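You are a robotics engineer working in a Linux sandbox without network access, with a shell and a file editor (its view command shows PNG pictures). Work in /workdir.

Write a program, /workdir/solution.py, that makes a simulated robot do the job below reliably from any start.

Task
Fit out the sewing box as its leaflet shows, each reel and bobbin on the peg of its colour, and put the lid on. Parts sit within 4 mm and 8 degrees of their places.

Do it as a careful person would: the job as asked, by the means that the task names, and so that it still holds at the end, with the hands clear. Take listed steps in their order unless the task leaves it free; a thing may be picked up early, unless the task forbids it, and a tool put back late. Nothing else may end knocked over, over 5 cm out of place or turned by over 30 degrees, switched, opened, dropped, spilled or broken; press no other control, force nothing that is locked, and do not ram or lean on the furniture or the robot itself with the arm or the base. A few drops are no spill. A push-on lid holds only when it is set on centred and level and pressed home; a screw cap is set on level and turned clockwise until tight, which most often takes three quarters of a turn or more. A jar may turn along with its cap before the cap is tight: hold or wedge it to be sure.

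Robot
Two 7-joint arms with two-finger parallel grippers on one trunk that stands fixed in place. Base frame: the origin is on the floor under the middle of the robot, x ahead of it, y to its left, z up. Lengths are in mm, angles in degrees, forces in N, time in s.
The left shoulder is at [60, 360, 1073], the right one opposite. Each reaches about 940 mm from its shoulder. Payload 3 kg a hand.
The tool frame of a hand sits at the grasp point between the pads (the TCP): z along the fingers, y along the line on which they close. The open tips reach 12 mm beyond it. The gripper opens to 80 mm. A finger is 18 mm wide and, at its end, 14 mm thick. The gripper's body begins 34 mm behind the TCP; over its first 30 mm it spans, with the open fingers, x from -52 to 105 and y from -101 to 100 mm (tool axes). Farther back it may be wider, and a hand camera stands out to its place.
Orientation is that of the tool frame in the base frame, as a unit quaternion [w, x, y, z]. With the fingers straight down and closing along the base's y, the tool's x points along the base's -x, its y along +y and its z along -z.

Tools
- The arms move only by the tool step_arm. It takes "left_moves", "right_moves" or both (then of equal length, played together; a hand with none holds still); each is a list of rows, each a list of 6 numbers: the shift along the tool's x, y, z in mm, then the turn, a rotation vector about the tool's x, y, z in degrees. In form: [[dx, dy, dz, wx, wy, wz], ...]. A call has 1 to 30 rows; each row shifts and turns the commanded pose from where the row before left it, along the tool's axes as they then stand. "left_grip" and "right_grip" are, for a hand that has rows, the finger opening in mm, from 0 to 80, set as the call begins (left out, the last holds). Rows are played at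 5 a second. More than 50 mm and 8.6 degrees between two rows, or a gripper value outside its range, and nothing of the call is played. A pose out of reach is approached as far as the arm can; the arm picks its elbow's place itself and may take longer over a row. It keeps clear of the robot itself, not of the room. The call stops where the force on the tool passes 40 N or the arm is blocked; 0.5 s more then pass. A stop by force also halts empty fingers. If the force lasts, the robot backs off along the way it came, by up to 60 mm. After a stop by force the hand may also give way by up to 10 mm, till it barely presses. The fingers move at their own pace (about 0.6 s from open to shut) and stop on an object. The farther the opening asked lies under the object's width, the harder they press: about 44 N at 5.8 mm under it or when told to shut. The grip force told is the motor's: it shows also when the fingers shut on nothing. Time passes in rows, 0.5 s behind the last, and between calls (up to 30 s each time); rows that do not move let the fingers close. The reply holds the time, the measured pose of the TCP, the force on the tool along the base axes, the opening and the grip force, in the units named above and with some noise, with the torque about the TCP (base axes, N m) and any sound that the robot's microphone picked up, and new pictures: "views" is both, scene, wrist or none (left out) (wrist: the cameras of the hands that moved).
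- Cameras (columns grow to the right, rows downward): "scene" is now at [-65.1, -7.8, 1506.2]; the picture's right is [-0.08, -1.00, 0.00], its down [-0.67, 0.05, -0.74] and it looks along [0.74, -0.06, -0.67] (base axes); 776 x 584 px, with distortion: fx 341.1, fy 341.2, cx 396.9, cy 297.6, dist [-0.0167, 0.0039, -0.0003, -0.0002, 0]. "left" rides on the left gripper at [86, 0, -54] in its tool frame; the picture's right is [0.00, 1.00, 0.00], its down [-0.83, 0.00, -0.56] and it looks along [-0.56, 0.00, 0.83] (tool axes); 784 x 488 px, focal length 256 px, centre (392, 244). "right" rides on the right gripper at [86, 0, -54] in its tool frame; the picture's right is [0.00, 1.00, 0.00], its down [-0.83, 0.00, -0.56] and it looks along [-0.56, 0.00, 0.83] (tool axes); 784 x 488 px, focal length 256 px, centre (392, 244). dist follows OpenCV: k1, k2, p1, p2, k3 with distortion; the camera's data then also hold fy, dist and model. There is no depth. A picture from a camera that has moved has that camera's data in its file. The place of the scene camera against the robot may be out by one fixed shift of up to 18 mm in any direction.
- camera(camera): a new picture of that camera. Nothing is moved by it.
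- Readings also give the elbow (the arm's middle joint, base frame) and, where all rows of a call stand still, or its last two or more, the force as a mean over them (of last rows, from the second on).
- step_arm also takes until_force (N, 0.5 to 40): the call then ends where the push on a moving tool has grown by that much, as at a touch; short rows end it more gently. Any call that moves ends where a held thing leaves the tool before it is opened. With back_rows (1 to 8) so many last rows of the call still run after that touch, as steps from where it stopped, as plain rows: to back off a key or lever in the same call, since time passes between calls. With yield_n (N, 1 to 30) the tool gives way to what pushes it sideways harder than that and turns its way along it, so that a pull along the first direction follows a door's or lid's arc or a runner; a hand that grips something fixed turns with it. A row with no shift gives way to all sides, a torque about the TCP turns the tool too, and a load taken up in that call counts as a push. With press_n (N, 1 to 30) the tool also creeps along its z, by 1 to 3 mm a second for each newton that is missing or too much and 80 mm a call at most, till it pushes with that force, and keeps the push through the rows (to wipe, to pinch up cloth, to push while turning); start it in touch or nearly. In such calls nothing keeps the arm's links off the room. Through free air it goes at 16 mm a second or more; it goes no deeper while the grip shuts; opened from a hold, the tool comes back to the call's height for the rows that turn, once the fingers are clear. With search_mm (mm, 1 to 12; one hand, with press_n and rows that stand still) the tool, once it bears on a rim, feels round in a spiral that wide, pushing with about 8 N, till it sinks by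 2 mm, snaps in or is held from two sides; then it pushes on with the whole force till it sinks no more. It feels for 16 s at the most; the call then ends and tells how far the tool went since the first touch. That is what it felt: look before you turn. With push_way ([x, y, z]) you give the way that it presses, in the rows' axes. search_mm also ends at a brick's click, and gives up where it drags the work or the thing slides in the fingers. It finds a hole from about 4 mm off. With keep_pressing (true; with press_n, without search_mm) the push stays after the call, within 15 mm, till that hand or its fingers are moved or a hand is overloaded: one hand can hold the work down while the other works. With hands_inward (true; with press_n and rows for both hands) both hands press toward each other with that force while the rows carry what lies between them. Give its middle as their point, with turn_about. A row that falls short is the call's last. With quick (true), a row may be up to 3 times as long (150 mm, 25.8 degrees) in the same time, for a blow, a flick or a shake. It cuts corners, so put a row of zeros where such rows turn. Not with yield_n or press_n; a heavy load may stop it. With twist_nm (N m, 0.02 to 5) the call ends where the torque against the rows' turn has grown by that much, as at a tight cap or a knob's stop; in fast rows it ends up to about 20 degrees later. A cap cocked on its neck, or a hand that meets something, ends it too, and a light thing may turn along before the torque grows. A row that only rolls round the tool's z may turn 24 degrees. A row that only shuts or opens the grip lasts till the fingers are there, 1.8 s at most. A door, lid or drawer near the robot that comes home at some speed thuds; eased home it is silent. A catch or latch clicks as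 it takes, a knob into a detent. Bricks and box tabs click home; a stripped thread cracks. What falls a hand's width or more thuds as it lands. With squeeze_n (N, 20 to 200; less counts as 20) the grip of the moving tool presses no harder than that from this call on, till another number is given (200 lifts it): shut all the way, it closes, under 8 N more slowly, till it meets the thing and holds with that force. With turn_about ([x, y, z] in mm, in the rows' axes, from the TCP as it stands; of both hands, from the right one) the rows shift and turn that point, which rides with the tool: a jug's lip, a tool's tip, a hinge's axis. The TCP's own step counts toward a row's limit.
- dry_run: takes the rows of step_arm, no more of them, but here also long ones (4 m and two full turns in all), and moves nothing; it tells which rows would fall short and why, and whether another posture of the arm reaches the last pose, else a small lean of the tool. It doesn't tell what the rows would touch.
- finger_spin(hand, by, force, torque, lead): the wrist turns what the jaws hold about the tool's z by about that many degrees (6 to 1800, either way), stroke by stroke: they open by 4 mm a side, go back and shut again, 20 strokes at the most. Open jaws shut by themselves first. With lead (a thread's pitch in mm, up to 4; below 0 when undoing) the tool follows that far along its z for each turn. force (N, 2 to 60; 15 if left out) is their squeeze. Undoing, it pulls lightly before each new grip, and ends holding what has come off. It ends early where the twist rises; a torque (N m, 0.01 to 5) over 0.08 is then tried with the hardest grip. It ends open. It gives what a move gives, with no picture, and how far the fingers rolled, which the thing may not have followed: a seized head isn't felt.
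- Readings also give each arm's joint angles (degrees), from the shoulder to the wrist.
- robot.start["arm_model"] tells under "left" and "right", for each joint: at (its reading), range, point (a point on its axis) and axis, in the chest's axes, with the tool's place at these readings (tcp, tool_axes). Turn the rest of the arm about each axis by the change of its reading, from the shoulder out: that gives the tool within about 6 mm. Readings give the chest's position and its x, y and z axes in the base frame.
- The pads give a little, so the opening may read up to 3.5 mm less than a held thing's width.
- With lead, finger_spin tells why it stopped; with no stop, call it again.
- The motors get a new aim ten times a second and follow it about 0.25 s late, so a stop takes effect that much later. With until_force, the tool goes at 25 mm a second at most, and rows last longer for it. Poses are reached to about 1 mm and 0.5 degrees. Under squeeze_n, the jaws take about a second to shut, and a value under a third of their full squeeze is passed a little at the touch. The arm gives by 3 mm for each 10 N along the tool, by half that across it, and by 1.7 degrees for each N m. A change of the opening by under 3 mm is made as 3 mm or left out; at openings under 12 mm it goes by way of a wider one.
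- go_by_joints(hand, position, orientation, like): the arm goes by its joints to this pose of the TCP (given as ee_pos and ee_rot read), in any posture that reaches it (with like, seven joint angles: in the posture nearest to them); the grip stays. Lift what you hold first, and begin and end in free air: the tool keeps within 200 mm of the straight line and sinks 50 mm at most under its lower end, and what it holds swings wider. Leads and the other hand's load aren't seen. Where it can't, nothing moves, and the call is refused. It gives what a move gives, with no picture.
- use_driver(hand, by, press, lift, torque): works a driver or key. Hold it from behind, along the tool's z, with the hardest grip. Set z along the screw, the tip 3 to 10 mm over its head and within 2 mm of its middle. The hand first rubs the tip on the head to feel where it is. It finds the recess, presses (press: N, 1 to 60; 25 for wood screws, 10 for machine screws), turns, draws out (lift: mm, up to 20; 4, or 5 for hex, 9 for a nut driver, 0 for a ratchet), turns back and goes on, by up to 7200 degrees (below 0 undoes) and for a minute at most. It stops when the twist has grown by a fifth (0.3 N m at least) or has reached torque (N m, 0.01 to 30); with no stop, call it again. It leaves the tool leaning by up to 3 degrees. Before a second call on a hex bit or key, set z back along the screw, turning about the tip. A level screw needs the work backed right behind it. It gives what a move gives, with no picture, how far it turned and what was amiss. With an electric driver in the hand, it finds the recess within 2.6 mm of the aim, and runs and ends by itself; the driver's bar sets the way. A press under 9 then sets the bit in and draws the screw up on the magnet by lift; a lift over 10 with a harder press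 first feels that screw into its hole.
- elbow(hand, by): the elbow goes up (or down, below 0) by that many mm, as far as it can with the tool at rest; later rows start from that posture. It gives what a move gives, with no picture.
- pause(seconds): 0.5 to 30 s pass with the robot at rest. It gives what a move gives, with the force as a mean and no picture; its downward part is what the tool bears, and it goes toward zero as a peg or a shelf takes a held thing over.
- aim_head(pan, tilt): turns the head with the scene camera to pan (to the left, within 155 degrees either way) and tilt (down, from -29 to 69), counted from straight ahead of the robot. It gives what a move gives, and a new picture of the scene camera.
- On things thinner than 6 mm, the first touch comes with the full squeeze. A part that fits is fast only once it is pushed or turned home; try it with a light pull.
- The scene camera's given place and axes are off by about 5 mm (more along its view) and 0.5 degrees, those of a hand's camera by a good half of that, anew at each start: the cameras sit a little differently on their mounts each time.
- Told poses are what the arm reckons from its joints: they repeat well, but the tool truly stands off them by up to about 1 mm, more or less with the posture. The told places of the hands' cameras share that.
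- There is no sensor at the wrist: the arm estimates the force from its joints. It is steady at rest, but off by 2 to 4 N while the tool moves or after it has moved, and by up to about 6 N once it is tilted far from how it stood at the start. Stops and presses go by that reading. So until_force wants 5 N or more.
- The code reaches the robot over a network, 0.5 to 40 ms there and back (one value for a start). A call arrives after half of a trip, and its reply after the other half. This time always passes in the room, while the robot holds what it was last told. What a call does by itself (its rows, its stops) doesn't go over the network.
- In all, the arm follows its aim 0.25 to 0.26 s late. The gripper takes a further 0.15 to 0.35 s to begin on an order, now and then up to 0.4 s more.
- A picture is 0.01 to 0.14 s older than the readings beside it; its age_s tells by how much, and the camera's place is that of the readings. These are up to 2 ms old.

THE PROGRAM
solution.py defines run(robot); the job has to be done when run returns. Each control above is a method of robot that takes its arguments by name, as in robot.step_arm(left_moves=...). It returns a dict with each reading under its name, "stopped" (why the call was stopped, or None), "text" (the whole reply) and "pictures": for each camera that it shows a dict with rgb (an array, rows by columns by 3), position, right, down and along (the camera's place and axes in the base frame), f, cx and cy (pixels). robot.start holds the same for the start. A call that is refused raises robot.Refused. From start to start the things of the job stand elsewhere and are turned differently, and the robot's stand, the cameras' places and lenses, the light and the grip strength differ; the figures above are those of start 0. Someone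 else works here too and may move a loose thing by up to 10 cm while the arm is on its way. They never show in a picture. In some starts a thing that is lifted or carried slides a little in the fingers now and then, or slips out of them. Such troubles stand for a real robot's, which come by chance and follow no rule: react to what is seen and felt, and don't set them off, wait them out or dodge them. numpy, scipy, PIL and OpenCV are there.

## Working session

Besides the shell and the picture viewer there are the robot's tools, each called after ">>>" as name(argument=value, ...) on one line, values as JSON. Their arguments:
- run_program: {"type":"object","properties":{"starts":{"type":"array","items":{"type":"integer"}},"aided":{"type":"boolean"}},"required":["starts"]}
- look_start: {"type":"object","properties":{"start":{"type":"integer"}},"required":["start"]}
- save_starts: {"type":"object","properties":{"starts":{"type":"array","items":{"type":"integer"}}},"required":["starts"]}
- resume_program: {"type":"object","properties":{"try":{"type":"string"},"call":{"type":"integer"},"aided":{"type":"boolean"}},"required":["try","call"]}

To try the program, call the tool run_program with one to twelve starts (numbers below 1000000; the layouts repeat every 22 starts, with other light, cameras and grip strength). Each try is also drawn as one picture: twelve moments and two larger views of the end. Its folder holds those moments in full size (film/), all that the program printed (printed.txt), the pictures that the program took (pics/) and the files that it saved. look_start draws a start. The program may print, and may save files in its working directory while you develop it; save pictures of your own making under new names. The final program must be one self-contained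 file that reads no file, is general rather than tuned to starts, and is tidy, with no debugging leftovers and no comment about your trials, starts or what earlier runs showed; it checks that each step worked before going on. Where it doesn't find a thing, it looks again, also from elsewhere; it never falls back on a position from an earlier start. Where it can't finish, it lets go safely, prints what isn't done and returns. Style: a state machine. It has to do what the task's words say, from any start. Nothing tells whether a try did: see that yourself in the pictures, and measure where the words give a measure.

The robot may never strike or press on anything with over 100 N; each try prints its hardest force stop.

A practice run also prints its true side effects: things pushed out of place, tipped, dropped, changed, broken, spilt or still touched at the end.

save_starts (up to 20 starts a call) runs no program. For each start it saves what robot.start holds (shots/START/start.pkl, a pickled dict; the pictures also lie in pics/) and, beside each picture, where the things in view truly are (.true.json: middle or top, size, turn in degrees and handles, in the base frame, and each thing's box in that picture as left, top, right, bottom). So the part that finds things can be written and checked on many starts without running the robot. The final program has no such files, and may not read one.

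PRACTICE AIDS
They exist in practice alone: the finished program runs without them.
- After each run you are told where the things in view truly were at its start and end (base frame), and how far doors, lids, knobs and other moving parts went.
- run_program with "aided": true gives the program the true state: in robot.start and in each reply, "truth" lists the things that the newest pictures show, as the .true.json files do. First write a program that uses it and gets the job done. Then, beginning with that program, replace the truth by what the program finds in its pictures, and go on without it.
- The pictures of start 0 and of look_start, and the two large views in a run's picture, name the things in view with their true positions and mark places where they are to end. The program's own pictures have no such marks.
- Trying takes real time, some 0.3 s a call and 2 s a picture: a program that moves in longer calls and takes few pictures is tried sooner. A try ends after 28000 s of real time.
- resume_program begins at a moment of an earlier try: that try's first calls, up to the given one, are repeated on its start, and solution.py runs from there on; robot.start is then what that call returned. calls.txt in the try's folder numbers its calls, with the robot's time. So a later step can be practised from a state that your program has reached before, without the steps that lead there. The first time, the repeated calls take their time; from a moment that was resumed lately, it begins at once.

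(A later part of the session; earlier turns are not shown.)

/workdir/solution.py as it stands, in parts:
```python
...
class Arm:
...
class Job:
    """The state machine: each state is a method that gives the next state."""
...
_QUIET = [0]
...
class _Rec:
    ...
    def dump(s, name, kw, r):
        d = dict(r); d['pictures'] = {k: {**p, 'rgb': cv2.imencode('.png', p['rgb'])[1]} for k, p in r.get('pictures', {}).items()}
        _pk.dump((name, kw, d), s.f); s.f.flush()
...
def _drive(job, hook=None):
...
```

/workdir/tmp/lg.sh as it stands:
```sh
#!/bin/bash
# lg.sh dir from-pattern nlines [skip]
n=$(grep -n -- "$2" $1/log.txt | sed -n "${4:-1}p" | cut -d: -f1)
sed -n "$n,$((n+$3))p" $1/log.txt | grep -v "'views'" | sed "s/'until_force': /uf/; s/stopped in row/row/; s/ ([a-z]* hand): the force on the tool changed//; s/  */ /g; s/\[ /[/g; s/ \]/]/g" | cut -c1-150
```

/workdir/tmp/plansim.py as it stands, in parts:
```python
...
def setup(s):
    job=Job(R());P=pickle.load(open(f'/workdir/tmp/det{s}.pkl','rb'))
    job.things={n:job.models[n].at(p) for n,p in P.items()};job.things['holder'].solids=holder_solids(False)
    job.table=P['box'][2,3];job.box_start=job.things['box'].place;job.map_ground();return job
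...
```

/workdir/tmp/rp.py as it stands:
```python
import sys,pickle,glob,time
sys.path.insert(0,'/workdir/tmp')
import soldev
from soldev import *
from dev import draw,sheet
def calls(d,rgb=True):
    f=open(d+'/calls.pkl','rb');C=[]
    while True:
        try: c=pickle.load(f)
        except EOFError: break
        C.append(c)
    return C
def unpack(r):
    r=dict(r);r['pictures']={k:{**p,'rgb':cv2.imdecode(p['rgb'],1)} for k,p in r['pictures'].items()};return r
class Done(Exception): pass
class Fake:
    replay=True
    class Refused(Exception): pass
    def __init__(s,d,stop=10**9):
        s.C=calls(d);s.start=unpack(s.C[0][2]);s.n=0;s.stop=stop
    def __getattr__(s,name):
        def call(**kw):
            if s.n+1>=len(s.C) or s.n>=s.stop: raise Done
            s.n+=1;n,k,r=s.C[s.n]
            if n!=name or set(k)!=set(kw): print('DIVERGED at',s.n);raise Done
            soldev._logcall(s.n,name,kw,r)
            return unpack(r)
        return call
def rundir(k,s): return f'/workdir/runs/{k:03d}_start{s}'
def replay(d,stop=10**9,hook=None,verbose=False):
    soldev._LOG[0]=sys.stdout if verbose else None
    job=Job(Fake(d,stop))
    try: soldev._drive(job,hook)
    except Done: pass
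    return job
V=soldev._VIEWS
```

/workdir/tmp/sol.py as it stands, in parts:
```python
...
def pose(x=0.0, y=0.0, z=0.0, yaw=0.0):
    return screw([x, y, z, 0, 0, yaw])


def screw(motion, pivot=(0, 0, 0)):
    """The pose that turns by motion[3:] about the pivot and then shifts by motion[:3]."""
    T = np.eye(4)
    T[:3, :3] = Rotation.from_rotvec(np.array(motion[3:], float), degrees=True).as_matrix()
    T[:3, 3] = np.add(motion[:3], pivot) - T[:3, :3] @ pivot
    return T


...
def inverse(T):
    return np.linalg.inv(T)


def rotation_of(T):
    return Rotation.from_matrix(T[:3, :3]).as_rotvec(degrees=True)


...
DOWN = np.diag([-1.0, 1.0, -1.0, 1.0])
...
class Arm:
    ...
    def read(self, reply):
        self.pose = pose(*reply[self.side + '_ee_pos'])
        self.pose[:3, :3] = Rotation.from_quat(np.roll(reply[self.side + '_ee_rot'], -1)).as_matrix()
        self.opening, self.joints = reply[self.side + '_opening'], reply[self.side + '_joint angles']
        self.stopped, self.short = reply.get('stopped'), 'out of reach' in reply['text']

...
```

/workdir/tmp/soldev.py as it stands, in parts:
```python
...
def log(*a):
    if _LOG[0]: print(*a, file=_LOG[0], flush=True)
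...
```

```bash
cd /workdir/tmp; sed -i "s/job.things\['holder'\].solids=holder_solids(False)/job.things['holder'].solids=holder_solids(False)\n    if abs(yaw_of(P['lid']))>90: job.things['lid'].pose=P['lid']@pose(yaw=180)/" plansim.py; python plansim.py 8 0 6 7 10 11 18 19 21 | sed 's/.* l:/l:/' | tr '\n' ' '
cat > ins2.py <<'E'
import re,sys,glob
import numpy as np
from collections import defaultdict
T=defaultdict(list)
for d in sorted(sum((glob.glob(f'/workdir/runs/{r}_start*') for r in sys.argv[1:]),[])):
    try: L=open(d+'/log.txt').read()
    except: continue
    for blk in L.split('STATE approach ')[1:]:
        name=blk.split('\n')[0]
        if 'STATE check' not in blk or ' to [' in blk.split('\n')[1]: continue
        ins=blk.split('STATE insert')[1].split('STATE')[0]
        stops=[l for l in ins.split('\n') if 'STOP' in l]
        chk=blk.split('STATE check')[1].split('STATE')[0]
        fits=[l for l in chk.split('\n') if 'fit ' in l]
        g=lambda l:np.array(re.findall(r'-?\d+\.\d*(?:e-?\d+)?',l.split(' d ')[1]),float)
        if len(fits)<2: continue
        b,p=g(fits[0]),g(fits[1])
        T[name].append(f"{d.split('start')[1]}:{len(stops)}s b{np.hypot(*b[:2]):.1f}/{abs(b[5]):.1f} p{np.hypot(*p[:2]):.1f},{p[2]:.1f}"+('!' if float(fits[1].split('sup ')[1][:4])<.55 else ''))
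for k,v in T.items(): print(k,' | '.join(v))
E
python ins2.py 015 016
```

```text
l:l2/-25/-25 l:l0/5/5 l:l0/5/5 l:l0/5/5 l:l0/5/5 l:l0/5/5 l:l0/5/5 l:l0/5/5 l:l0/5/5 long divider 24:0s b0.8/0.1 p0.1,1.0 | 26:0s b0.6/0.2 p0.5,0.8 | 27:0s b0.2/0.0 p0.1,0.3 | 28:0s b0.3/0.1 p0.8,0.3 | 25:0s b0.2/0.0 p0.3,1.0 | 31:0s b0.6/0.1 p0.3,0.6 | 37:0s b0.3/0.2 p0.6,1.2 | 38:0s b0.4/0.1 p0.1,0.3 | 39:0s b0.3/0.0 p0.8,1.0 | 40:0s b0.6/0.1 p0.5,0.9 | 41:0s b0.5/0.1 p0.3,0.9 | 42:0s b1.1/0.0 p0.5,0.7 | 43:0s b0.8/0.2 p0.5,0.5 | 44:0s b0.3/0.2 p0.7,1.2 | 45:0s b0.6/0.2 p0.4,0.4 | 51:0s b0.6/0.2 p0.3,0.3
first short divider 24:0s b0.3/0.2 p0.1,0.2 | 26:0s b0.5/0.1 p0.3,0.2 | 27:0s b0.4/0.1 p0.3,0.1! | 28:0s b0.6/0.3 p0.4,-0.0 | 25:1s b0.6/0.2 p0.8,0.6 | 31:0s b0.1/0.0 p0.6,0.1! | 37:1s b0.3/0.1 p0.6,-0.1 | 38:0s b0.1/0.1 p0.1,0.1 | 39:0s b0.4/0.0 p0.1,0.3 | 40:0s b0.3/0.0 p0.1,0.2 | 41:0s b0.8/0.3 p0.3,0.0 | 42:0s b0.2/0.1 p0.3,0.2 | 43:0s b0.6/0.2 p0.1,0.1 | 44:0s b0.1/0.0 p0.2,0.2 | 45:0s b0.9/0.2 p0.2,0.2! | 51:0s b0.5/0.1 p0.1,0.2
second short divider 24:5s b1.4/0.2 p0.5,0.4 | 26:0s b0.8/0.3 p0.5,0.3 | 27:0s b0.1/0.0 p0.5,0.2 | 28:1s b0.4/0.0 p0.6,0.1 | 25:0s b0.5/0.1 p0.3,0.3 | 31:0s b0.6/0.3 p0.2,0.1 | 37:0s b0.4/0.0 p0.4,0.0 | 38:0s b0.2/0.0 p0.5,0.4 | 39:0s b0.2/0.2 p0.5,0.3 | 40:0s b0.4/0.1 p0.7,0.1 | 41:0s b0.4/0.0 p0.3,0.1 | 42:0s b0.9/0.3 p0.2,0.3 | 43:0s b0.1/0.1 p0.1,0.1 | 44:0s b0.1/0.1 p0.3,0.3 | 45:0s b0.1/0.0 p0.3,0.3
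rack 24:0s b0.3/0.1 p0.7,-0.5 | 26:0s b0.9/0.1 p1.2,-0.9 | 27:0s b0.1/0.0 p0.2,-0.7 | 28:0s b0.4/0.0 p0.4,-0.6 | 25:0s b0.4/0.1 p0.8,-0.7 | 31:0s b0.2/0.0 p1.0,-0.7 | 37:0s b0.4/0.1 p0.3,-0.7 | 38:1s b2.1/0.8 p1.6,-1.4 | 39:0s b0.3/0.1 p0.6,-0.9 | 40:5s b1.4/0.6 p2.5,-0.7 | 41:0s b0.2/0.1 p0.6,-0.4 | 42:0s b0.6/0.1 p0.6,-0.3 | 44:0s b0.5/0.2 p0.4,-0.5 | 45:0s b0.3/0.0 p0.6,-0.9
red reel 24:0s b0.5/0.0 p0.5,0.5 | 26:0s b0.2/0.1 p0.7,0.6 | 27:0s b0.5/0.2 p0.7,0.2 | 28:0s b1.2/0.0 p0.3,0.1 | 25:1s b2.0/0.1 p0.7,0.3 | 31:1s b0.8/0.0 p0.5,0.7 | 37:0s b0.6/0.0 p0.3,0.8 | 38:0s b1.0/0.2 p0.6,0.8 | 39:0s b0.1/0.1 p0.4,0.1 | 40:0s b0.3/0.2 p0.4,0.3 | 41:0s b0.3/0.1 p0.5,0.6 | 42:0s b0.6/0.2 p0.4,0.4 | 44:0s b0.8/0.1 p0.7,0.3 | 45:0s b1.0/0.0 p0.5,0.4
yellow reel 24:0s b0.8/0.0 p0.5,0.6 | 26:0s b1.0/0.0 p0.8,0.6 | 27:0s b0.3/0.0 p0.7,0.3 | 28:0s b1.0/0.1 p0.3,0.3 | 31:0s b0.4/0.0 p0.1,-0.1 | 37:3s b0.9/0.0 p0.4,0.4 | 38:0s b1.0/0.1 p0.8,0.7 | 39:0s b0.2/0.0 p0.7,0.6 | 40:1s b2.1/0.2 p0.5,0.7 | 41:0s b1.2/0.3 p0.6,0.5 | 42:0s b0.7/0.0 p0.2,0.4 | 44:0s b1.1/0.0 p0.5,0.3
green reel 24:0s b0.8/0.0 p1.0,0.9 | 26:0s b1.4/0.1 p0.4,1.3 | 27:0s b1.2/0.1 p0.1,0.7 | 28:0s b1.0/0.0 p0.2,0.9 | 31:0s b1.2/0.0 p0.5,0.4 | 37:0s b0.1/0.1 p0.6,0.1 | 38:0s b1.4/0.2 p0.3,1.3 | 39:0s b0.7/0.1 p0.4,0.7 | 40:0s b1.3/0.1 p0.2,0.9 | 41:1s b1.5/0.0 p0.8,1.1 | 42:0s b0.5/0.0 p0.5,0.6 | 44:0s b1.3/0.1 p0.5,1.2
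blue reel 24:1s b0.9/0.3 p0.8,1.0 | 26:0s b0.2/0.1 p0.5,1.0 | 27:0s b0.3/0.0 p0.4,0.7 | 28:0s b0.2/0.1 p0.3,0.8 | 31:0s b0.4/0.2 p0.6,0.5 | 37:0s b0.5/0.2 p0.3,0.3 | 38:0s b0.2/0.0 p0.2,1.0 | 39:3s b0.4/0.0 p0.1,0.8 | 40:0s b0.7/0.0 p0.3,0.6 | 41:0s b0.5/0.1 p0.2,1.1 | 44:2s b0.3/0.3 p0.4,1.0
red bobbin 24:0s b0.5/0.0 p1.5,-0.3 | 26:0s b0.3/0.0 p0.7,0.2 | 27:0s b0.8/0.2 p0.5,-0.0 | 28:0s b0.4/0.1 p0.7,-0.2 | 31:0s b0.6/0.1 p0.6,-0.3 | 37:0s b0.3/0.0 p0.7,-0.2 | 38:0s b0.4/0.0 p1.2,-0.3 | 39:0s b0.2/0.0 p0.7,-0.0 | 40:0s b1.7/0.0 p0.4,0.3 | 41:0s b0.6/0.1 p0.4,-0.1 | 44:0s b0.2/0.0 p0.5,0.1
yellow bobbin 24:0s b0.0/0.0 p0.7,-0.1 | 26:0s b0.3/0.1 p0.6,-0.2 | 27:0s b0.3/0.1 p0.5,0.1 | 28:0s b0.2/0.0 p0.9,-0.6 | 31:0s b0.4/0.0 p0.6,-0.5 | 37:0s b0.3/0.1 p1.0,-0.6 | 39:0s b0.1/0.0 p0.5,-0.1 | 40:0s b0.2/0.0 p1.2,-0.7 | 41:0s b0.1/0.0 p0.9,-0.3 | 44:0s b0.2/0.0 p1.0,-0.5
green bobbin 24:0s b0.5/0.0 p0.7,-0.1 | 26:0s b0.6/0.0 p0.5,0.2 | 27:0s b0.1/0.0 p0.4,0.1 | 28:0s b0.1/0.0 p0.6,-0.1 | 31:0s b0.8/0.0 p0.4,0.1 | 37:0s b0.1/0.0 p0.7,0.0 | 40:0s b0.3/0.0 p0.6,-0.1 | 44:0s b0.6/0.3 p0.6,-0.1
blue bobbin 24:0s b0.8/0.2 p0.5,0.5 | 26:0s b0.3/0.0 p0.7,0.2 | 27:0s b0.2/0.1 p0.4,0.3 | 28:0s b0.4/0.0 p0.5,0.2 | 31:0s b0.2/0.1 p0.5,0.2 | 37:0s b0.6/0.0 p0.5,0.2 | 39:0s b0.2/0.1 p0.5,0.3 | 40:0s b0.3/0.1 p0.7,-0.2 | 41:0s b0.6/0.1 p0.5,0.3 | 44:0s b0.9/0.0 p0.5,0.3
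needle case 24:0s b0.6/0.1 p0.6,0.6 | 26:0s b0.5/0.1 p0.5,0.9 | 27:0s b0.1/0.1 p0.1,0.6 | 28:0s b0.2/0.1 p0.4,0.4 | 31:0s b0.1/0.1 p0.4,0.5 | 37:0s b0.5/0.1 p0.3,0.6 | 39:0s b0.1/0.1 p0.7,0.3 | 40:0s b0.4/0.2 p0.5,0.3 | 41:0s b0.1/0.1 p0.7,0.7 | 44:0s b0.4/0.2 p0.6,0.6
thimble 24:0s b0.2/0.1 p0.7,-0.1 | 26:0s b0.2/0.0 p1.0,-0.6 | 27:0s b0.1/0.1 p0.2,-0.2 | 28:0s b0.2/0.0 p0.2,-0.3 | 31:0s b0.0/0.0 p0.6,-0.3 | 37:0s b0.3/0.1 p0.7,-0.3 | 39:0s b0.3/0.1 p0.8,-0.3 | 44:0s b0.1/0.0 p1.1,-0.5
pincushion 24:0s b0.8/0.1 p0.8,0.3 | 26:0s b0.3/0.0 p0.2,-1.0 | 27:0s b0.9/0.1 p3.9,-0.1 | 28:0s b0.5/0.3 p1.1,-0.5 | 37:0s b2.9/0.8 p1.2,-0.9 | 39:0s b0.7/1.2 p2.4,0.3 | 44:0s b0.1/0.2 p2.1,-0.6
tape measure 24:0s b2.1/0.7 p2.4,-0.4 | 26:0s b0.1/0.1 p0.3,0.0 | 28:0s b0.1/0.0 p1.0,-0.3 | 37:0s b0.3/0.0 p0.9,-0.3 | 39:0s b0.2/0.0 p0.7,0.6 | 44:0s b0.2/0.1 p0.0,-0.6
button tin 24:0s b0.1/0.0 p0.6,0.8 | 26:0s b0.3/0.0 p0.6,1.6 | 28:0s b0.3/0.0 p0.8,0.7 | 37:0s b0.2/0.0 p0.4,1.9 | 39:0s b2.5/0.9 p1.6,0.1 | 44:0s b0.4/0.1 p1.3,0.6
lid 24:0s b0.6/0.1 p0.9,-0.1 | 26:0s b1.0/0.1 p1.4,-1.2 | 37:0s b0.5/0.0 p0.6,0.8 | 39:0s b0.7/0.1 p2.2,2.6 | 39:0s b1.2/0.1 p4.5,0.2 | 39:0s b1.8/0.1 p2.1,2.9 | 39:1s b0.5/0.1 p4.7,0.2 | 39:0s b0.8/0.0 p2.5,2.7 | 39:1s b0.5/0.1 p2.6,2.5 | 39:1s b0.9/0.1 p4.6,0.2 | 39:0s b0.9/0.1 p1.9,2.6 | 44:0s b1.4/0.1 p0.3,0.9
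```

```bash
cd /workdir/tmp; ./lg.sh ../runs/016_start38 "STATE approach rack" 48; echo; ./lg.sh ../runs/016_start40 "STATE grasp rack" 34
```

```text
STATE approach rack
 plan right cost 1.9 fall 0.0 pick [41.96 20.] 518 place [50.27 20.] 693 hold [0. 0. 53.] open 26 to box
 #98 l 27 {'left_grip': 80.0} t193 [650.5, 429.8, 1020.3] F [0.8, -0.8, 0.1] o 79.8 
 #99 r 0 {'hand': 'left', 'position': [650.0, 430.0, 1020.0], 'orientation': [0.0, 0.0, 1.0, 0.0], 'like': [0.0, 15.0, 0.0, 120.0, 0.0, 55.0, 0.0]} t1
 #100 r 24 {'right_grip': 26.0} t200 [612.1, -6.0, 873.9] F [0.5, 1.6, -0.9] o 26.3 
 fit rack [101] sup 0.93 at [612.94 -4.71 740.97] d [-1.29 1.02 0.] [0. 0. -0.09]
 #102 r 4 {uf10} t204 [612.4, -4.3, 822.9] F [1.6, 0.6, -1.0] o 26.3 
 fit rack [103] sup 0.83 at [612.75 -4.83 740.97] d [-0.19 -0.12 0.] [0. 0. -0.06]
 fit rack [101, 103] sup 0.87 at [612.92 -4.74 740.66] d [-0.02 -0.03 -0.31] [0. 0. -0.01]
 #104 r 2 t205 [612.3, -4.1, 819.1] F [0.5, 0.6, -0.8] o 26.3 
 #105 r 10 {uf8} t208 [612.5, -4.3, 793.2] F [0.1, 1.8, -1.5] o 26.3 
STATE grasp rack
 #106 r 6 {'squeeze_n': 200, 'right_grip': 0.0} t210 [612.5, -4.9, 793.0] F [1.0, 1.3, -2.1] o 15.1 
 fit rack [107] sup 0.71 at [612.38 -4.79 740.66] d [-0.43 -0.17 0.] [0. 0. -0.08]
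 fit rack [107] sup 0.77 at [612.6 -4.57 740.4] d [0.22 0.22 -0.27] [0.29 0.16 0.14]
STATE carry rack
 #108 r 5 t212 [612.6, -5.1, 808.4] F [-0.2, 0.3, -2.9] o 15.1 
 #109 r 4 t214 [612.6, -5.0, 841.4] F [0.2, 0.8, -2.7] o 15.1 
 #110 r 12 t217 [814.8, -8.6, 868.0] F [-0.3, 0.4, -2.7] o 15.1 
STATE align rack
 #111 r 2 {uf10} t218 [814.8, -8.6, 868.1] F [-0.2, 0.5, -2.7] o 15.1 
 fit rack [112] sup 0.77 at [815.23 -8.14 815.16] d [0.64 0.43 -0.51] [0.42 -0.33 0.25]
 fit box [112] sup 0.70 at [772.13 -9.36 740.86] d [1. -0.19 0.21] [0. 0. -0.01]
 #113 r 5 {uf10} t221 [816.3, -9.4, 834.4] F [-0.6, -1.2, -1.7] o 15.1 
 fit rack [114] sup 0.76 at [816.37 -9.23 781.81] d [0.56 0.37 -0.46] [0.36 -0.25 0.22]
 fit box [112, 114] sup 0.64 at [772.14 -8.72 740.4] d [0. 0.63 -0.46] [0. 0. 0.13]
STATE insert rack
 #115 r 2 t223 [816.4, -8.6, 831.5] F [0.2, -0.6, -1.9] o 15.1 
 #116 r 10 {uf7} t225 [816.8, -10.3, 818.8] F [-1.3, -2.1, -0.1] o 15.1 
 #117 r 9 {uf7} t227 [817.0, -9.5, 812.3] F [-0.2, 0.6, -2.3] o 15.1 STOP row 6 
 #118 r 2 t228 [816.7, -8.3, 815.5] F [-0.1, 0.9, -2.2] o 15.1 
 #119 r 2 t229 [816.9, -7.6, 816.6] F [0.2, -1.5, -1.5] o 15.1 
 #120 r 8 {uf7} t231 [816.8, -7.1, 805.8] F [0.3, 0.6, -1.6] o 15.1 
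 #121 r 4 {uf7} t232 [817.1, -6.8, 801.9] F [3.1, 2.7, 0.3] o 15.1 
STATE release rack
 #122 r 6 {'right_grip': 26.0} t235 [817.1, -6.6, 801.7] F [0.6, -0.2, -1.7] o 26.0 
 #123 r 8 t237 [816.6, -6.8, 831.0] F [0.0, 1.5, -0.6] o 26.0 
 #124 r 3 {'right_grip': 80.0} t238 [815.9, -6.6, 874.8] F [0.2, 0.6, -1.5] o 80.1 
STATE check rack
 fit box [125] sup 0.54 at [774.22 -8.24 741.57] d [2.08 0.48 1.17] [0. 0. 0.81]
 fit rack [125] sup 0.89 at [818.23 -5.68 748.18] d [0.02 1.64 -1.39] [0.25 -0.05 1.26]
STATE search_again rack
 #126 r 7 {'right_grip': 80.0} t241 [730.2, -78.6, 900.0] F [1.2, 0.4, 1.1] o 80.1 

STATE grasp rack
 #106 r 6 {'squeeze_n': 200, 'right_grip': 0.0} t206 [648.0, -39.3, 794.5] F [-0.5, 1.0, 1.7] o 15.2 
 fit rack [107] sup 0.79 at [647.67 -39.8 741.19] d [-0.16 -0.28 0.] [0. 0. -0.03]
 fit rack [107] sup 0.81 at [647.82 -39.73 741.08] d [0.16 0.08 -0.12] [0.15 -0.14 0.04]
STATE carry rack
 #108 r 5 t208 [648.1, -38.9, 809.2] F [1.0, -1.0, 0.3] o 15.2 
 #109 r 3 t210 [648.3, -39.0, 838.8] F [1.4, 0.2, -0.5] o 15.2 
 #110 r 10 t212 [806.9, -8.0, 867.6] F [0.9, 0.2, -0.8] o 15.2 
STATE align rack
 #111 r 2 {uf10} t213 [806.9, -8.0, 867.2] F [0.9, 0.2, -0.2] o 15.2 
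 fit rack [112] sup 0.77 at [807.02 -8.49 813.7] d [0.44 0.16 -0.29] [0.17 -0.31 -0.13]
 fit box [112] sup 0.71 at [764.34 -7.73 739.69] d [2.03 1.73 0.13] [0. 0. -0.68]
 #113 r 5 {uf10} t216 [808.4, -7.7, 834.0] F [0.4, 0.4, -1.3] o 15.2 
 fit rack [114] sup 0.79 at [808.43 -7.76 780.51] d [0.43 0.17 -0.38] [0.17 -0.3 -0.03]
 fit box [112, 114] sup 0.61 at [764.34 -7.77 739.93] d [-0. -0.04 0.23] [0. 0. -0.01]
STATE insert rack
 #115 r 2 t218 [808.5, -7.7, 831.8] F [0.2, 1.1, -0.7] o 15.2 
 #116 r 10 {uf7} t220 [808.5, -8.4, 818.7] F [0.6, -1.5, -0.2] o 15.2 
 #117 r 9 {uf7} t222 [808.9, -8.2, 816.4] F [1.3, -0.1, -0.7] o 15.2 STOP row 4 
 #118 r 2 t223 [807.6, -7.0, 819.0] F [1.3, 0.1, -1.6] o 15.2 
 #119 r 2 t224 [808.8, -6.0, 819.5] F [0.9, -0.1, -1.7] o 15.2 
 #120 r 8 {uf7} t225 [808.7, -6.6, 817.2] F [0.6, -0.4, 0.3] o 15.2 STOP row 6 
 #121 r 2 t226 [808.7, -6.6, 819.4] F [1.1, -0.1, -1.2] o 15.2 
 #122 r 2 t227 [808.8, -7.3, 820.7] F [1.1, 0.1, -1.4] o 15.2 
 #123 r 8 {uf7} t229 [808.4, -8.1, 816.1] F [0.9, 1.0, -1.2] o 15.2 STOP row 7 
 #124 r 2 t230 [808.5, -8.0, 820.0] F [0.9, 2.1, -1.4] o 15.2 
 #125 r 2 t231 [807.5, -6.3, 819.6] F [1.3, 1.6, -0.3] o 15.2 
 #126 r 8 {uf7} t233 [807.8, -6.7, 817.2] F [2.0, 1.2, 1.0] o 15.2 STOP row 6 
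 #127 r 2 t234 [807.9, -6.8, 819.9] F [1.5, 0.8, -0.8] o 15.2 
 #128 r 2 t234 [808.9, -7.8, 819.9] F [0.9, 0.7, -1.3] o 15.2 
 #129 r 8 {uf7} t237 [809.8, -8.7, 814.4] F [1.5, 0.0, -1.2] o 15.2 STOP row 8 
 #130 r 2 t238 [809.7, -8.7, 818.0] F [2.2, 0.2, -1.0] o 15.2 
```

```bash
cd /workdir/tmp; cat > trk.py <<'E'
from rp import *
def track(run,s):
    C=calls(rundir(run,s));out={}
    def P(r,h):
        T=pose(*r[h+'_ee_pos']);T[:3,:3]=Rotation.from_quat(np.roll(r[h+'_ee_rot'],-1)).as_matrix();return T
    cmd={h:P(C[0][2],h) for h in('left','right')}
    for i,(n,kw,r) in enumerate(C[1:],1):
        if n=='go_by_joints':
            h=kw['hand'];cmd[h]=pose(*kw['position'])@DOWN;continue
        if n!='step_arm': continue
        h='left' if 'left_moves' in kw else 'right';c0=cmd[h].copy()
        for row in kw[h+'_moves']: cmd[h]=cmd[h]@screw(row)
        m=P(r,h)
        out[i]=(h,cmd[h][:3,3]-c0[:3,3],m[:3,3]-cmd[h][:3,3],rotation_of(m@inverse(cmd[h])),bool(r['stopped']),kw.get('until_force'),len(kw[h+'_moves']))
        if r['stopped'] or 'out of reach' in r['text']: cmd[h]=m
    return out
if __name__=='__main__':
    o=track(int(sys.argv[1]),int(sys.argv[2]))
    for i in range(int(sys.argv[3]),int(sys.argv[4])):
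        if i in o: print(i,o[i][0][0],o[i][6],o[i][5] or '','move',o[i][1].round(1),'err',o[i][2].round(1),o[i][3].round(2),'STOP'*o[i][4])
E
python trk.py 16 38 100 118;python trk.py 16 44 100 160
```

```text
100 r 24  move [ -37.1  424.5 -146.4] err [-0.8 -0.5  0.3] [-0.19 -0.1   0.03] 
101 r 1  move [0. 0. 0.] err [-0.8 -0.6  0.3] [-0.19 -0.1   0.03] 
102 r 4 10 move [ -0.3   1.2 -51. ] err [-0.2 -0.1  0.2] [-0.2  -0.1   0.25] 
103 r 1  move [0. 0. 0.] err [-0.1 -0.2  0.4] [-0.2  -0.1   0.25] 
104 r 2  move [ 0.2 -0.2 -3.3] err [-0.5  0.3 -0.2] [ 0.15 -0.12  0.12] 
105 r 10 8 move [  0.1  -0.1 -25.9] err [-0.5  0.3 -0.3] [ 0.22 -0.16  0.13] 
106 r 6  move [0. 0. 0.] err [-0.5 -0.3 -0.5] [0.09 0.18 0.12] 
107 r 1  move [0. 0. 0.] err [-0.5 -0.3 -0.5] [0.09 0.18 0.12] 
108 r 5  move [-0.2 -0.1 14.7] err [-0.2 -0.4  0.2] [-0.01  0.12  0.13] 
109 r 4  move [ 0.  -0.1 33. ] err [-0.2 -0.2  0.3] [-0.04 -0.08  0.08] 
110 r 12  move [202.6  -4.3  26.9] err [-0.7  0.5 -0.1] [-0.06  0.18  0.16] 
111 r 2 10 move [ 0.1 -0.1 -0. ] err [-0.8  0.6  0. ] [-0.02  0.15  0.01] 
112 r 1  move [0. 0. 0.] err [-0.8  0.6 -0.1] [-0.02  0.15  0.01] 
113 r 5 10 move [  1.3  -0.4 -33.6] err [-0.6  0.3 -0.1] [0.15 0.15 0.15] 
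114 r 1  move [0. 0. 0.] err [-0.4  0.1  0.1] [0.15 0.15 0.15] 
115 r 2  move [-0.   0.8 -3.5] err [-0.4  0.2  0.6] [0.16 0.25 0.04] 
116 r 10 7 move [  0.   -0.  -13.1] err [-0.1 -1.5  1. ] [ 0.15  0.4  -0.12] 
117 r 9 7 move [ -0.1   0.4 -18.2] err [ 0.2 -1.1 12.7] [ 0.37  0.56 -0.13] STOP
100 l 9 7 move [ -0.1   0.  -18. ] err [-0.1  0.7  1.3] [ 0.41  0.09 -0.2 ] 
101 l 6  move [0. 0. 0.] err [-0.1  0.7  1.3] [ 0.41  0.09 -0.2 ] 
102 l 8  move [-0.  -0.1 30.5] err [-0.5  0.9  0.5] [ 0.33  0.11 -0.12] 
103 l 3  move [-0.5  0.4 44.8] err [0.  0.7 0.8] [ 0.22 -0.01 -0.12] 
104 l 1  move [0. 0. 0.] err [0.1 0.8 0.8] [ 0.22 -0.01 -0.12] 
105 l 27  move [-94.7 477.8 172.1] err [0.6 0.5 1.8] [0.17 0.17 0.11] 
107 r 23  move [  -9.2  393.5 -148.2] err [-0.3 -0.2 -0.5] [ 0.1   0.02 -0.03] 
108 r 1  move [0. 0. 0.] err [-0.3 -0.4 -0.3] [ 0.01 -0.02 -0.15] 
109 r 4 10 move [ -0.5   0.  -50.1] err [ 0.  -0.2  0.1] [-0.07  0.08 -0.33] 
110 r 1  move [0. 0. 0.] err [-0.1 -0.2  0.1] [-0.07  0.08 -0.33] 
111 r 2  move [-0.3  0.1 -2.5] err [ 0.6 -0.5  0. ] [-0.11  0.18  0.1 ] 
112 r 10 8 move [ -0.2   0.2 -25.9] err [ 0.5  0.  -0.1] [-0.15  0.24  0.16] 
113 r 6  move [0. 0. 0.] err [0.5 0.  0. ] [-0.11  0.13  0.15] 
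114 r 1  move [0. 0. 0.] err [0.5 0.  0. ] [-0.11  0.13  0.15] 
115 r 5  move [ 0.1 -0.  14.9] err [ 0.5 -0.2 -0.4] [-0.13  0.04 -0.01] 
116 r 4  move [ 0.1 -0.3 31.4] err [ 0.5 -0.2 -0.4] [-0.08  0.08  0.04] 
117 r 10  move [166.9  28.   29.2] err [ 1.1  0.  -0.4] [-0.22  0.01  0.13] 
118 r 2 10 move [-0.2  0.   0. ] err [ 1.3 -0.2 -0.4] [-0.25 -0.01  0.16] 
119 r 1  move [0. 0. 0.] err [ 1.3 -0.2 -0.4] [-0.25 -0.01  0.16] 
120 r 5 10 move [ -0.7   0.1 -33.8] err [ 1.1 -0.  -0.3] [0.02 0.02 0.03] 
121 r 1  move [0. 0. 0.] err [ 1.1 -0.1 -0.2] [0.02 0.02 0.03] 
122 r 2  move [-0.2 -0.2 -2.9] err [ 0.7  0.3 -0.4] [ 0.06  0.27 -0.16] 
123 r 10 7 move [  0.1  -0.1 -13. ] err [0.6 0.4 0.1] [ 0.13  0.23 -0.22] 
124 r 9 7 move [  0.1  -0.1 -18.1] err [0.2 0.1 0.5] [ 0.08 -0.13 -0.33] 
125 r 6  move [0. 0. 0.] err [ 0.2  0.1 -0.6] [ 0.08 -0.13 -0.33] 
126 r 7  move [-0.3  0.  29.6] err [ 0.6  0.  -0.7] [ 0.03  0.01 -0.17] 
127 r 3  move [ 0.1  0.  44.6] err [ 0.5 -0.1 -0.5] [ 0.   -0.24 -0.19] 
128 r 1  move [0. 0. 0.] err [ 0.5  0.  -0.6] [-0.   -0.26 -0.05] 
129 r 19  move [  28.8 -338.5  -17.3] err [-0.1 -0.3  0.3] [-0.12  0.2   0.1 ] 
130 r 1  move [0. 0. 0.] err [-0.1 -0.3  0.3] [-0.2   0.06  0.06] 
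131 r 4 10 move [ -0.3  -0.9 -64.2] err [-0.2  0.2  0.8] [-0.28  0.16  0.15] 
132 r 1  move [0. 0. 0.] err [-0.2  0.1  0.8] [-0.28  0.16  0.15] 
133 r 2  move [ 0.5  0.1 -4.1] err [-0.3 -0.1  0.3] [-0.38  0.24  0.24] 
134 r 6 8 move [  0.    0.  -13.2] err [-0.  -0.2  0.6] [-0.45 -0.1   0.27] 
135 r 6  move [0. 0. 0.] err [ 0.1 -0.1  0.4] [-0.07 -0.19 -0.15] 
136 r 1  move [0. 0. 0.] err [ 0.1 -0.1  0.4] [-0.07 -0.19 -0.15] 
137 r 5  move [ 0.2 -0.  15. ] err [-0.2  0.2 -0.2] [-0.21 -0.14 -0.05] 
138 r 3  move [-0.1  0.2 18.8] err [-0.2 -0.5  0.5] [-0.19 -0.07 -0.  ] 
139 r 23  move [-28.1 403.5  81.6] err [-0.5  0.4 -0.9] [-0.01 -0.1   0.08] 
140 r 2 10 move [ 0.1 -0.1 -0. ] err [-0.5  0.3 -0.5] [ 0.04 -0.11  0.1 ] 
141 r 1  move [0. 0. 0.] err [-0.5  0.2 -0.6] [ 0.04 -0.11  0.1 ] 
142 r 5 10 move [ -0.6  -0.5 -34.2] err [-0.6  0.4 -0.4] [-0.   -0.08  0.07] 
143 r 1  move [0. 0. 0.] err [-0.5  0.1 -0.4] [-0.06  0.01  0.08] 
144 r 2  move [ 0.4  0.2 -3.2] err [-0.2 -0.  -1. ] [-0.12  0.12  0.2 ] 
145 r 10 7 move [ -0.1   0.1 -12.9] err [ 0.2 -0.1 -1. ] [-0.14  0.17  0.24] 
146 r 18 7 move [ -0.1   0.1 -42.5] err [ 0.7  0.4 -0.4] [-0.1   0.12  0.26] 
147 r 6  move [0. 0. 0.] err [ 0.7  0.5 -1.2] [-0.1   0.12  0.26] 
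148 r 7  move [ 0.5  0.2 29.6] err [ 0.2 -0.2 -0.9] [-0.09  0.07  0.19] 
149 r 3  move [-0.1 -0.4 44.9] err [-0.1  0.3 -0.7] [-0.04 -0.03  0.17] 
150 r 1  move [0. 0. 0.] err [-0.1  0.4 -1. ] [-0.04 -0.03  0.17] 
151 r 28  move [-158.6 -485.1  146.6] err [ 0.3  0.6 -0.1] [ 0.04 -0.09  0.18] 
153 l 30  move [  42.  -559.2 -156.2] err [-0.3  0.   0. ] [0.26 0.03 0.15] 
154 l 4  move [  4.2 -55.9 -15.6] err [-0.4 -0.1 -0.3] [0.18 0.02 0.03] 
155 l 1  move [0. 0. 0.] err [-0.2  0.1  0. ] [ 0.14 -0.09  0.03] 
156 l 4 10 move [  0.8   0.4 -55.1] err [-0.4  0.1 -0.4] [-0.13 -0.01 -0.03] 
157 l 1  move [0. 0. 0.] err [-0.5  0.1 -0.4] [-0.13 -0.01 -0.03] 
158 l 2  move [ 0.6 -0.2 -3.4] err [0.1 0.3 0.4] [-0.21 -0.02 -0.11] 
159 l 9 8 move [  0.    0.  -21.2] err [0.7 0.6 0.1] [-0.26 -0.05 -0.19] 
```

```bash
cd /workdir/tmp; for a in "015_start24 tape" "016_start39 button" "016_start37 pincushion" "015_start27 pincushion"; do set -- $a; echo "== $a"; ./lg.sh ../runs/$1 "STATE approach $2" 1 | tail -1;  ./lg.sh ../runs/$1 "STATE align $2" 19 | grep -v STATE; done
```

```text
== 015_start24 tape
 plan right cost 4.5 fall 17.0 pick [64. 0.] 672 place [61. 0.] 681 hold [0. 0. 24.] open 62 to box
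 #416 r 2 {uf10} t784 [737.7, -9.4, 839.6] F [-0.5, -0.8, 0.2] o 47.5 
 fit tape measure [417] sup 0.97 at [737.67 -9.6 815.51] d [0.07 0.11 -0.25] [-0.4 0.18 0.]
 fit box [417] sup 0.81 at [763.24 -9.54 740.27] d [-0.41 0.19 -0.59] [0. 0. -0.03]
 #418 r 5 {uf10} t787 [736.8, -10.1, 805.2] F [0.5, -0.4, -0.5] o 47.5 
 fit tape measure [419] sup 0.88 at [736.9 -9.99 780.87] d [0.2 0.42 -0.39] [-0.1 0.08 0.]
 fit box [417, 419] sup 0.67 at [763.38 -9.33 740.27] d [0.13 0.21 0.01] [0. 0. -0.03]
 #420 r 2 t788 [736.8, -10.0, 802.9] F [0.9, -1.1, -0.3] o 47.5 
 #421 r 10 {uf7} t791 [736.9, -10.2, 789.0] F [-0.3, -0.7, 0.4] o 47.5 
 #422 r 2 {uf7} t792 [737.2, -10.0, 788.1] F [0.9, -0.8, 0.2] o 47.5 
 #423 r 6 {'right_grip': 62.0} t794 [737.2, -10.0, 788.2] F [-0.6, -0.1, 0.6] o 62.4 
 #424 r 7 t796 [736.9, -10.0, 818.3] F [0.0, 0.1, -0.6] o 62.4 
 #425 r 3 {'right_grip': 80.0} t797 [737.0, -9.6, 863.6] F [-0.3, -0.6, -0.6] o 79.9 
 fit box [426] sup 0.83 at [761.34 -8.85 740.85] d [-2.04 0.48 0.58] [0. 0. -0.74]
== 016_start39 button
 plan right cost 4.7 fall 14.4 pick [170. -20.] 697 place [118.27 -20.] 645 hold [0. 0. 29.] open 64 to box
 #405 r 2 {uf10} t866 [735.8, -86.5, 843.9] F [-0.3, 1.4, -2.7] o 52.3 
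 fit button tin [406] sup 0.53 at [736.06 -86.58 815.8] d [0.39 -0.41 0.56] [-0.55 -0.38 -0.]
 fit box [406] sup 0.39 at [764.35 -11.14 741.23] d [0.02 -1.19 1.] [0. 0. -0.1]
 #407 r 5 {uf10} t870 [735.5, -86.6, 810.4] F [0.1, -0.4, -2.8] o 52.3 
 fit button tin [408] sup 0.56 at [735.31 -86.3 781.94] d [0.2 -0.17 0.3] [-0.09 -0.1 -0.]
 fit box [406, 408] sup 0.34 at [764.34 -9.41 741.24] d [0.01 0.54 1.02] [0. 0. -0.12]
 #409 r 2 t873 [735.9, -86.7, 806.8] F [0.6, -0.1, -2.5] o 52.3 
 #410 r 10 {uf7} t876 [736.1, -86.3, 792.8] F [0.4, 2.0, -1.2] o 52.3 
 #411 r 3 {uf7} t877 [735.5, -86.0, 788.6] F [0.3, 1.6, -3.1] o 52.3 
 #412 r 6 {'right_grip': 64.0} t880 [735.5, -87.4, 789.9] F [1.2, -1.2, -2.0] o 64.4 
 #413 r 8 t882 [735.9, -87.5, 819.3] F [0.2, 1.6, -3.0] o 64.4 
 #414 r 3 {'right_grip': 80.0} t883 [735.5, -87.9, 863.9] F [0.4, 0.7, -3.2] o 80.0 
 fit box [415] sup 0.44 at [761.82 -9.99 741.1] d [-2.51 -0.04 0.88] [0. 0. -0.86]
== 016_start37 pincushion
 plan right cost 4.2 fall 14.4 pick [160. -10.] 695 place [79.49 -10.] 695 hold [0. 0. 28.] open 63 to box
 #370 r 2 {uf10} t779 [740.7, -32.5, 843.1] F [0.6, -0.7, -0.7] o 44.6 
 fit pincushion [371] sup 0.47 at [740.48 -32.34 815.04] d [-0.16 0.2 0.13] [0.12 0.07 0.]
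 fit box [371] sup 0.62 at [765.49 -110.74 741.5] d [-1.41 -0.9 1.39] [0. 0. 0.23]
 #372 r 5 {uf10} t783 [739.6, -33.0, 809.3] F [0.5, -1.4, 0.9] o 44.6 
 fit pincushion [373] sup 0.44 at [739.75 -32.55 781.83] d [0.01 0.34 0.32] [0.3 -0.01 0.]
 fit box [371, 373] sup 0.56 at [765.62 -110.13 740.86] d [0.13 0.62 -0.64] [0. 0. 0.11]
 #374 r 2 t785 [739.7, -32.9, 806.2] F [0.5, -1.3, 0.7] o 44.6 
 #375 r 10 {uf7} t788 [739.7, -33.6, 793.3] F [0.5, 0.3, 2.0] o 44.6 
 #376 r 3 {uf7} t789 [739.4, -33.5, 789.2] F [0.8, -0.2, 2.2] o 44.6 
 #377 r 6 {'right_grip': 63.0} t791 [739.5, -33.5, 789.5] F [1.4, -0.8, 2.7] o 62.5 
 #378 r 7 t794 [739.2, -33.0, 818.8] F [0.9, -0.7, -0.8] o 62.6 
 #379 r 3 {'right_grip': 80.0} t795 [739.2, -33.4, 864.1] F [0.3, 0.3, -0.3] o 79.6 
 fit box [380] sup 0.62 at [762.82 -109.39 741.25] d [-2.81 0.73 0.39] [0. 0. 0.79]
== 015_start27 pincushion
 plan right cost 4.5 fall 14.4 pick [20. 10.] 680 place [70.05 10.] 695 hold [0. 0. 28.] open 63 to box
 #377 r 2 {uf10} t730 [739.6, 66.8, 843.7] F [-2.0, 1.2, -1.7] o 44.2 
 fit pincushion [378] sup 0.18 at [739.63 67.24 815.92] d [0.07 0.09 -0.32] [0.35 -0.13 0.]
 fit pincushion [378] sup 0.38 at [742.66 75.35 813.59] d [-0.19 -0.66 -4.39] [-1.03 0.35 -0.01]
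 fit pincushion [378] sup 0.15 at [741.73 72.82 814.66] d [-0.05 -0.3 -2.38] [-0.36 0.11 -0.01]
 fit pincushion [378] sup 0.24 at [740.67 70.03 815.25] d [-0.01 -0.13 -1.2] [-0.32 0.11 -0.]
 fit pincushion [378] sup 0.18 at [739.63 67.24 815.92] d [0.07 0.09 -0.32] [0.35 -0.13 0.]
 fit pincushion [378] sup 0.21 at [738.49 64.21 815.76] d [0.05 0.07 -0.64] [0.21 -0.07 0.]
 fit pincushion [378] sup 0.17 at [737.35 61.12 815.94] d [0.01 -0.04 -0.99] [0.09 -0.03 0.]
 fit pincushion [378] sup 0.17 at [736.35 58.48 814.93] d [0.08 0.22 -2.9] [0.82 -0.3 -0.]
 fit pincushion [378] sup 0.41 at [742.8 75.69 813.39] d [-0.05 -0.32 -0.59] [-0.51 0.14 -0.02]
 fit pincushion [378] sup 0.33 at [742.12 73.88 813.88] d [0.34 0.75 0.85] [0.94 -0.37 -0.01]
 fit pincushion [378] sup 0.29 at [740.93 70.72 814.79] d [0.25 0.56 2.34] [0.54 -0.21 0.]
 fit pincushion [378] sup 0.17 at [739.8 67.68 815.49] d [0.23 0.53 3.26] [0.63 -0.25 0.]
 fit pincushion [378] sup 0.20 at [738.57 64.45 815.55] d [0.12 0.31 3.15] [0.25 -0.08 0.]
 fit pincushion [378] sup 0.16 at [737.41 61.25 815.35] d [0.06 0.08 2.42] [-0.09 0.03 -0.]
 fit pincushion [378] sup 0.17 at [736.28 58.29 814.57] d [0.01 0.02 0.74] [-0.04 0.02 -0.01]
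 fit pincushion [378] sup 0.40 at [743.11 76.46 812.89] d [0.26 0.46 2.91] [0.62 -0.29 -0.03]
 fit pincushion [378] sup 0.46 at [742.46 74.85 813.27] d [0.68 1.72 4.24] [2.25 -0.84 -0.]
```

```bash
cd /workdir/tmp; for s in 43 51; do n=$(grep -n "left the tool" ../runs/016_start$s/log.txt | cut -d: -f1); sed -n "$((n-8)),$((n+3))p" ../runs/016_start$s/log.txt | cut -c1-200; echo; done; cat slides.py; python slides.py 16; ls ../runs/010_start24; grep -l "left the tool" ../runs/010*/*.txt; grep -h -B3 -A1 "left the tool" ../runs/010*/printed.txt | cut -c1-220 | head -30
```

```text
STATE grasp rack
  #106 r 6 {'squeeze_n': 200, 'right_grip': 0.0} t215 [627.0, -26.5, 793.5] F [0.6, 1.3, -0.8] o 14.9  
  #107 r 1 {'views': 'wrist'} t216 [627.0, -26.5, 793.5] F [0.5, 1.2, -1.0] o 14.9  
    fit rack [107] sup 0.82 at [627.16 -26.33 740.81] d [0.13 0.11 0.  ] [0.   0.   0.03]
    fit rack [107] sup 0.83 at [627.13 -26.33 740.85] d [-0.03  0.    0.04] [0.05 0.07 0.02]
STATE carry rack
  #108 r 5  t218 [626.6, -26.7, 808.1] F [0.7, 2.5, -2.2] o 13.9  
  #109 r 4  t219 [626.6, -27.3, 839.3] F [-1.0, 1.2, -0.7] o 13.9  
  #110 r 11  t221 [738.8, -16.2, 845.1] F [-0.8, 1.3, 0.1] o 0.0 STOP stopped in row 7 (right hand): the held thing left the tool; 
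STATE back_off rack
  #111 r 7  t223 [739.4, -15.9, 905.2] F [0.1, 2.0, 1.0] o 0.0  
STATE search_again rack

STATE grasp second short divider
  #82 l 6 {'squeeze_n': 200, 'left_grip': 0.0} t166 [645.8, 275.5, 765.2] F [1.5, 1.2, 1.8] o 4.7  
  #83 l 1 {'views': 'wrist'} t167 [645.7, 275.5, 765.2] F [1.4, 1.1, 1.9] o 4.7  
    fit second short divider [83] sup 0.80 at [645.09 265.65 743.5 ] d [-0.03  0.02  0.  ] [ 0.    0.   -0.34]
    fit second short divider [83] sup 0.83 at [645.08 265.68 743.59] d [-0.    0.04  0.09] [ 0.08 -0.05 -0.17]
STATE carry second short divider
  #84 l 5  t168 [646.3, 275.4, 779.6] F [0.5, 1.6, -1.0] o 4.7  
  #85 l 2  t169 [646.4, 275.6, 783.6] F [1.4, 1.5, 0.1] o 4.7  
  #86 l 26  t172 [677.9, 163.2, 819.8] F [1.2, 0.5, 0.6] o 0.0 STOP stopped in row 10 (left hand): the held thing left the tool; 
STATE back_off second short divider
  #87 l 7  t174 [677.4, 163.2, 880.2] F [0.4, 0.6, -0.6] o 0.0  
STATE search_again second short divider

import sys,re,glob,numpy as np
for run in sys.argv[1:]:
  for d in sorted(glob.glob(f'/workdir/runs/{run}_start*')):
    try: L=open(d+'/log.txt').read().split('STATE ')
    except: continue
    out=[];ops=[]
    for i,b in enumerate(L):
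        h=b.split('\n')[0].split()
        if h and h[0]=='grasp':
            name=' '.join(h[1:]);o0=float(re.search(r' o ([\d.]+)',b).group(1))
            txt=''.join(x for x in L[i+1:i+3] if x.startswith(('carry','align')))
            os=[float(x) for x in re.findall(r' o ([\d.]+)',txt)]
            f0=re.findall(r'fit '+name+r' .*sup ([\d.]+) at.* d \[(.*?)\] \[(.*?)\]',b)
            f=re.findall(r'fit '+name+r' .*sup ([\d.]+) at.* d \[(.*?)\] \[(.*?)\]',txt)
            nm=''.join(w[0] for w in name.split())
            if os and abs(os[-1]-o0)>0.5: out.append(f'{nm}:o{o0}>{os[-1]}')
            if f:
                m=max(np.linalg.norm(np.array(x[1].split(),float)) for x in f[:2]);r=max(np.linalg.norm(np.array(x[2].split(),float)) for x in f[:2])
                if len(f)>2 or m>1.3 or r>1.3: out.append(f'{nm}:d{m:.1f}/r{r:.1f}/s{f0[-1][0]}>{f[0][0]}'+('M' if len(f)>2 else ''))
    print(d[-11:],' '.join(out))
calls.txt
film
film.png
log.txt
printed.txt
solution.py
../runs/010_start25/log.txt
../runs/010_start31/log.txt
```

```bash
cd /workdir/tmp; cat > pres.py <<'E'
import sys,pickle,time,importlib.util
import rp
from rp import *
d=rundir(int(sys.argv[1]),int(sys.argv[2]))
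sp=importlib.util.spec_from_file_location('old',d+'/solution.py');old=importlib.util.module_from_spec(sp);sp.loader.exec_module(old)
CASES=[];f0=old.fit;ST=['']
def light(v):
    w=copy.copy(v);w.memo={};return v.k
VS={}
def keep(tag,thing,views,others,s):
    for v in views: VS[v.k]=(v.camera.copy(),v.hand.pose.copy(),round(v.opening))
    CASES.append((tag,thing.name,thing.pose.copy(),[v.k for v in views],{o.name:o.pose.copy() for o in others},s))
def fit2(thing,views,others,fr,span=1.0,pivot=None):
    s=f0(thing,views,others,fr,span,pivot)
    if not old._QUIET[0] and thing.name!='hand' and ST[0]!='survey': keep(ST[0],thing,views,others,s)
    return s
old.fit=fit2
l0=old.Arm.look
def look(self):
    v=l0(self);v.opening=self.opening;return v
old.Arm.look=look
F=Fake(d);F.replay=False
job=old.Job(F);T=collections.Counter();t0=[time.process_time()];SN=[]
def hook(job,name):
    T[ST[0]]+=time.process_time()-t0[0];t0[0]=time.process_time();ST[0]=name
try: old._drive(job,hook)
except Done: pass
print(sys.argv[1:],{k:round(v) for k,v in T.items()},F.n,len(F.C))
pickle.dump((CASES,VS),open(f'/workdir/tmp/cases_{sys.argv[1]}_{sys.argv[2]}.pkl','wb'))
E
export OMP_NUM_THREADS=1 OPENBLAS_NUM_THREADS=1; (for s in 31 39 44; do timeout 280 python pres.py 16 $s; done) & (for s in 38 41 37; do timeout 280 python pres.py 16 $s; done); wait
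```

```text
['16', '38'] {'': 0, 'survey': 12, 'choose': 1, 'draw_box': 1, 'approach': 3, 'grasp': 1, 'carry': 1, 'align': 2, 'insert': 0, 'release': 0, 'check': 1, 'accept': 0, 'search_again': 3, 'back_off': 0} 309 310
Stopped, the pincushion would not go in. Not done: pincushion, tape measure, button tin, lid.
['16', '31'] {'': 0, 'survey': 12, 'choose': 2, 'draw_box': 1, 'approach': 5, 'grasp': 1, 'carry': 1, 'align': 4, 'insert': 0, 'release': 0, 'check': 1, 'accept': 0, 'back_off': 0, 'search_again': 5} 461 462
['16', '41'] {'': 0, 'survey': 12, 'choose': 1, 'draw_box': 1, 'approach': 4, 'grasp': 1, 'carry': 1, 'align': 3, 'insert': 0, 'release': 0, 'check': 1, 'accept': 0, 'back_off': 0, 'search_again': 0} 317 318
['16', '37'] {'': 0, 'survey': 12, 'choose': 2, 'draw_box': 1, 'approach': 4, 'grasp': 1, 'carry': 1, 'align': 5, 'insert': 0, 'release': 0, 'check': 1, 'accept': 0, 'search_again': 1} 454 455
['16', '44'] {'': 0, 'survey': 12, 'choose': 2, 'draw_box': 1, 'approach': 5, 'grasp': 1, 'carry': 1, 'align': 4, 'insert': 0, 'release': 0, 'check': 1, 'accept': 0} 454 455
```

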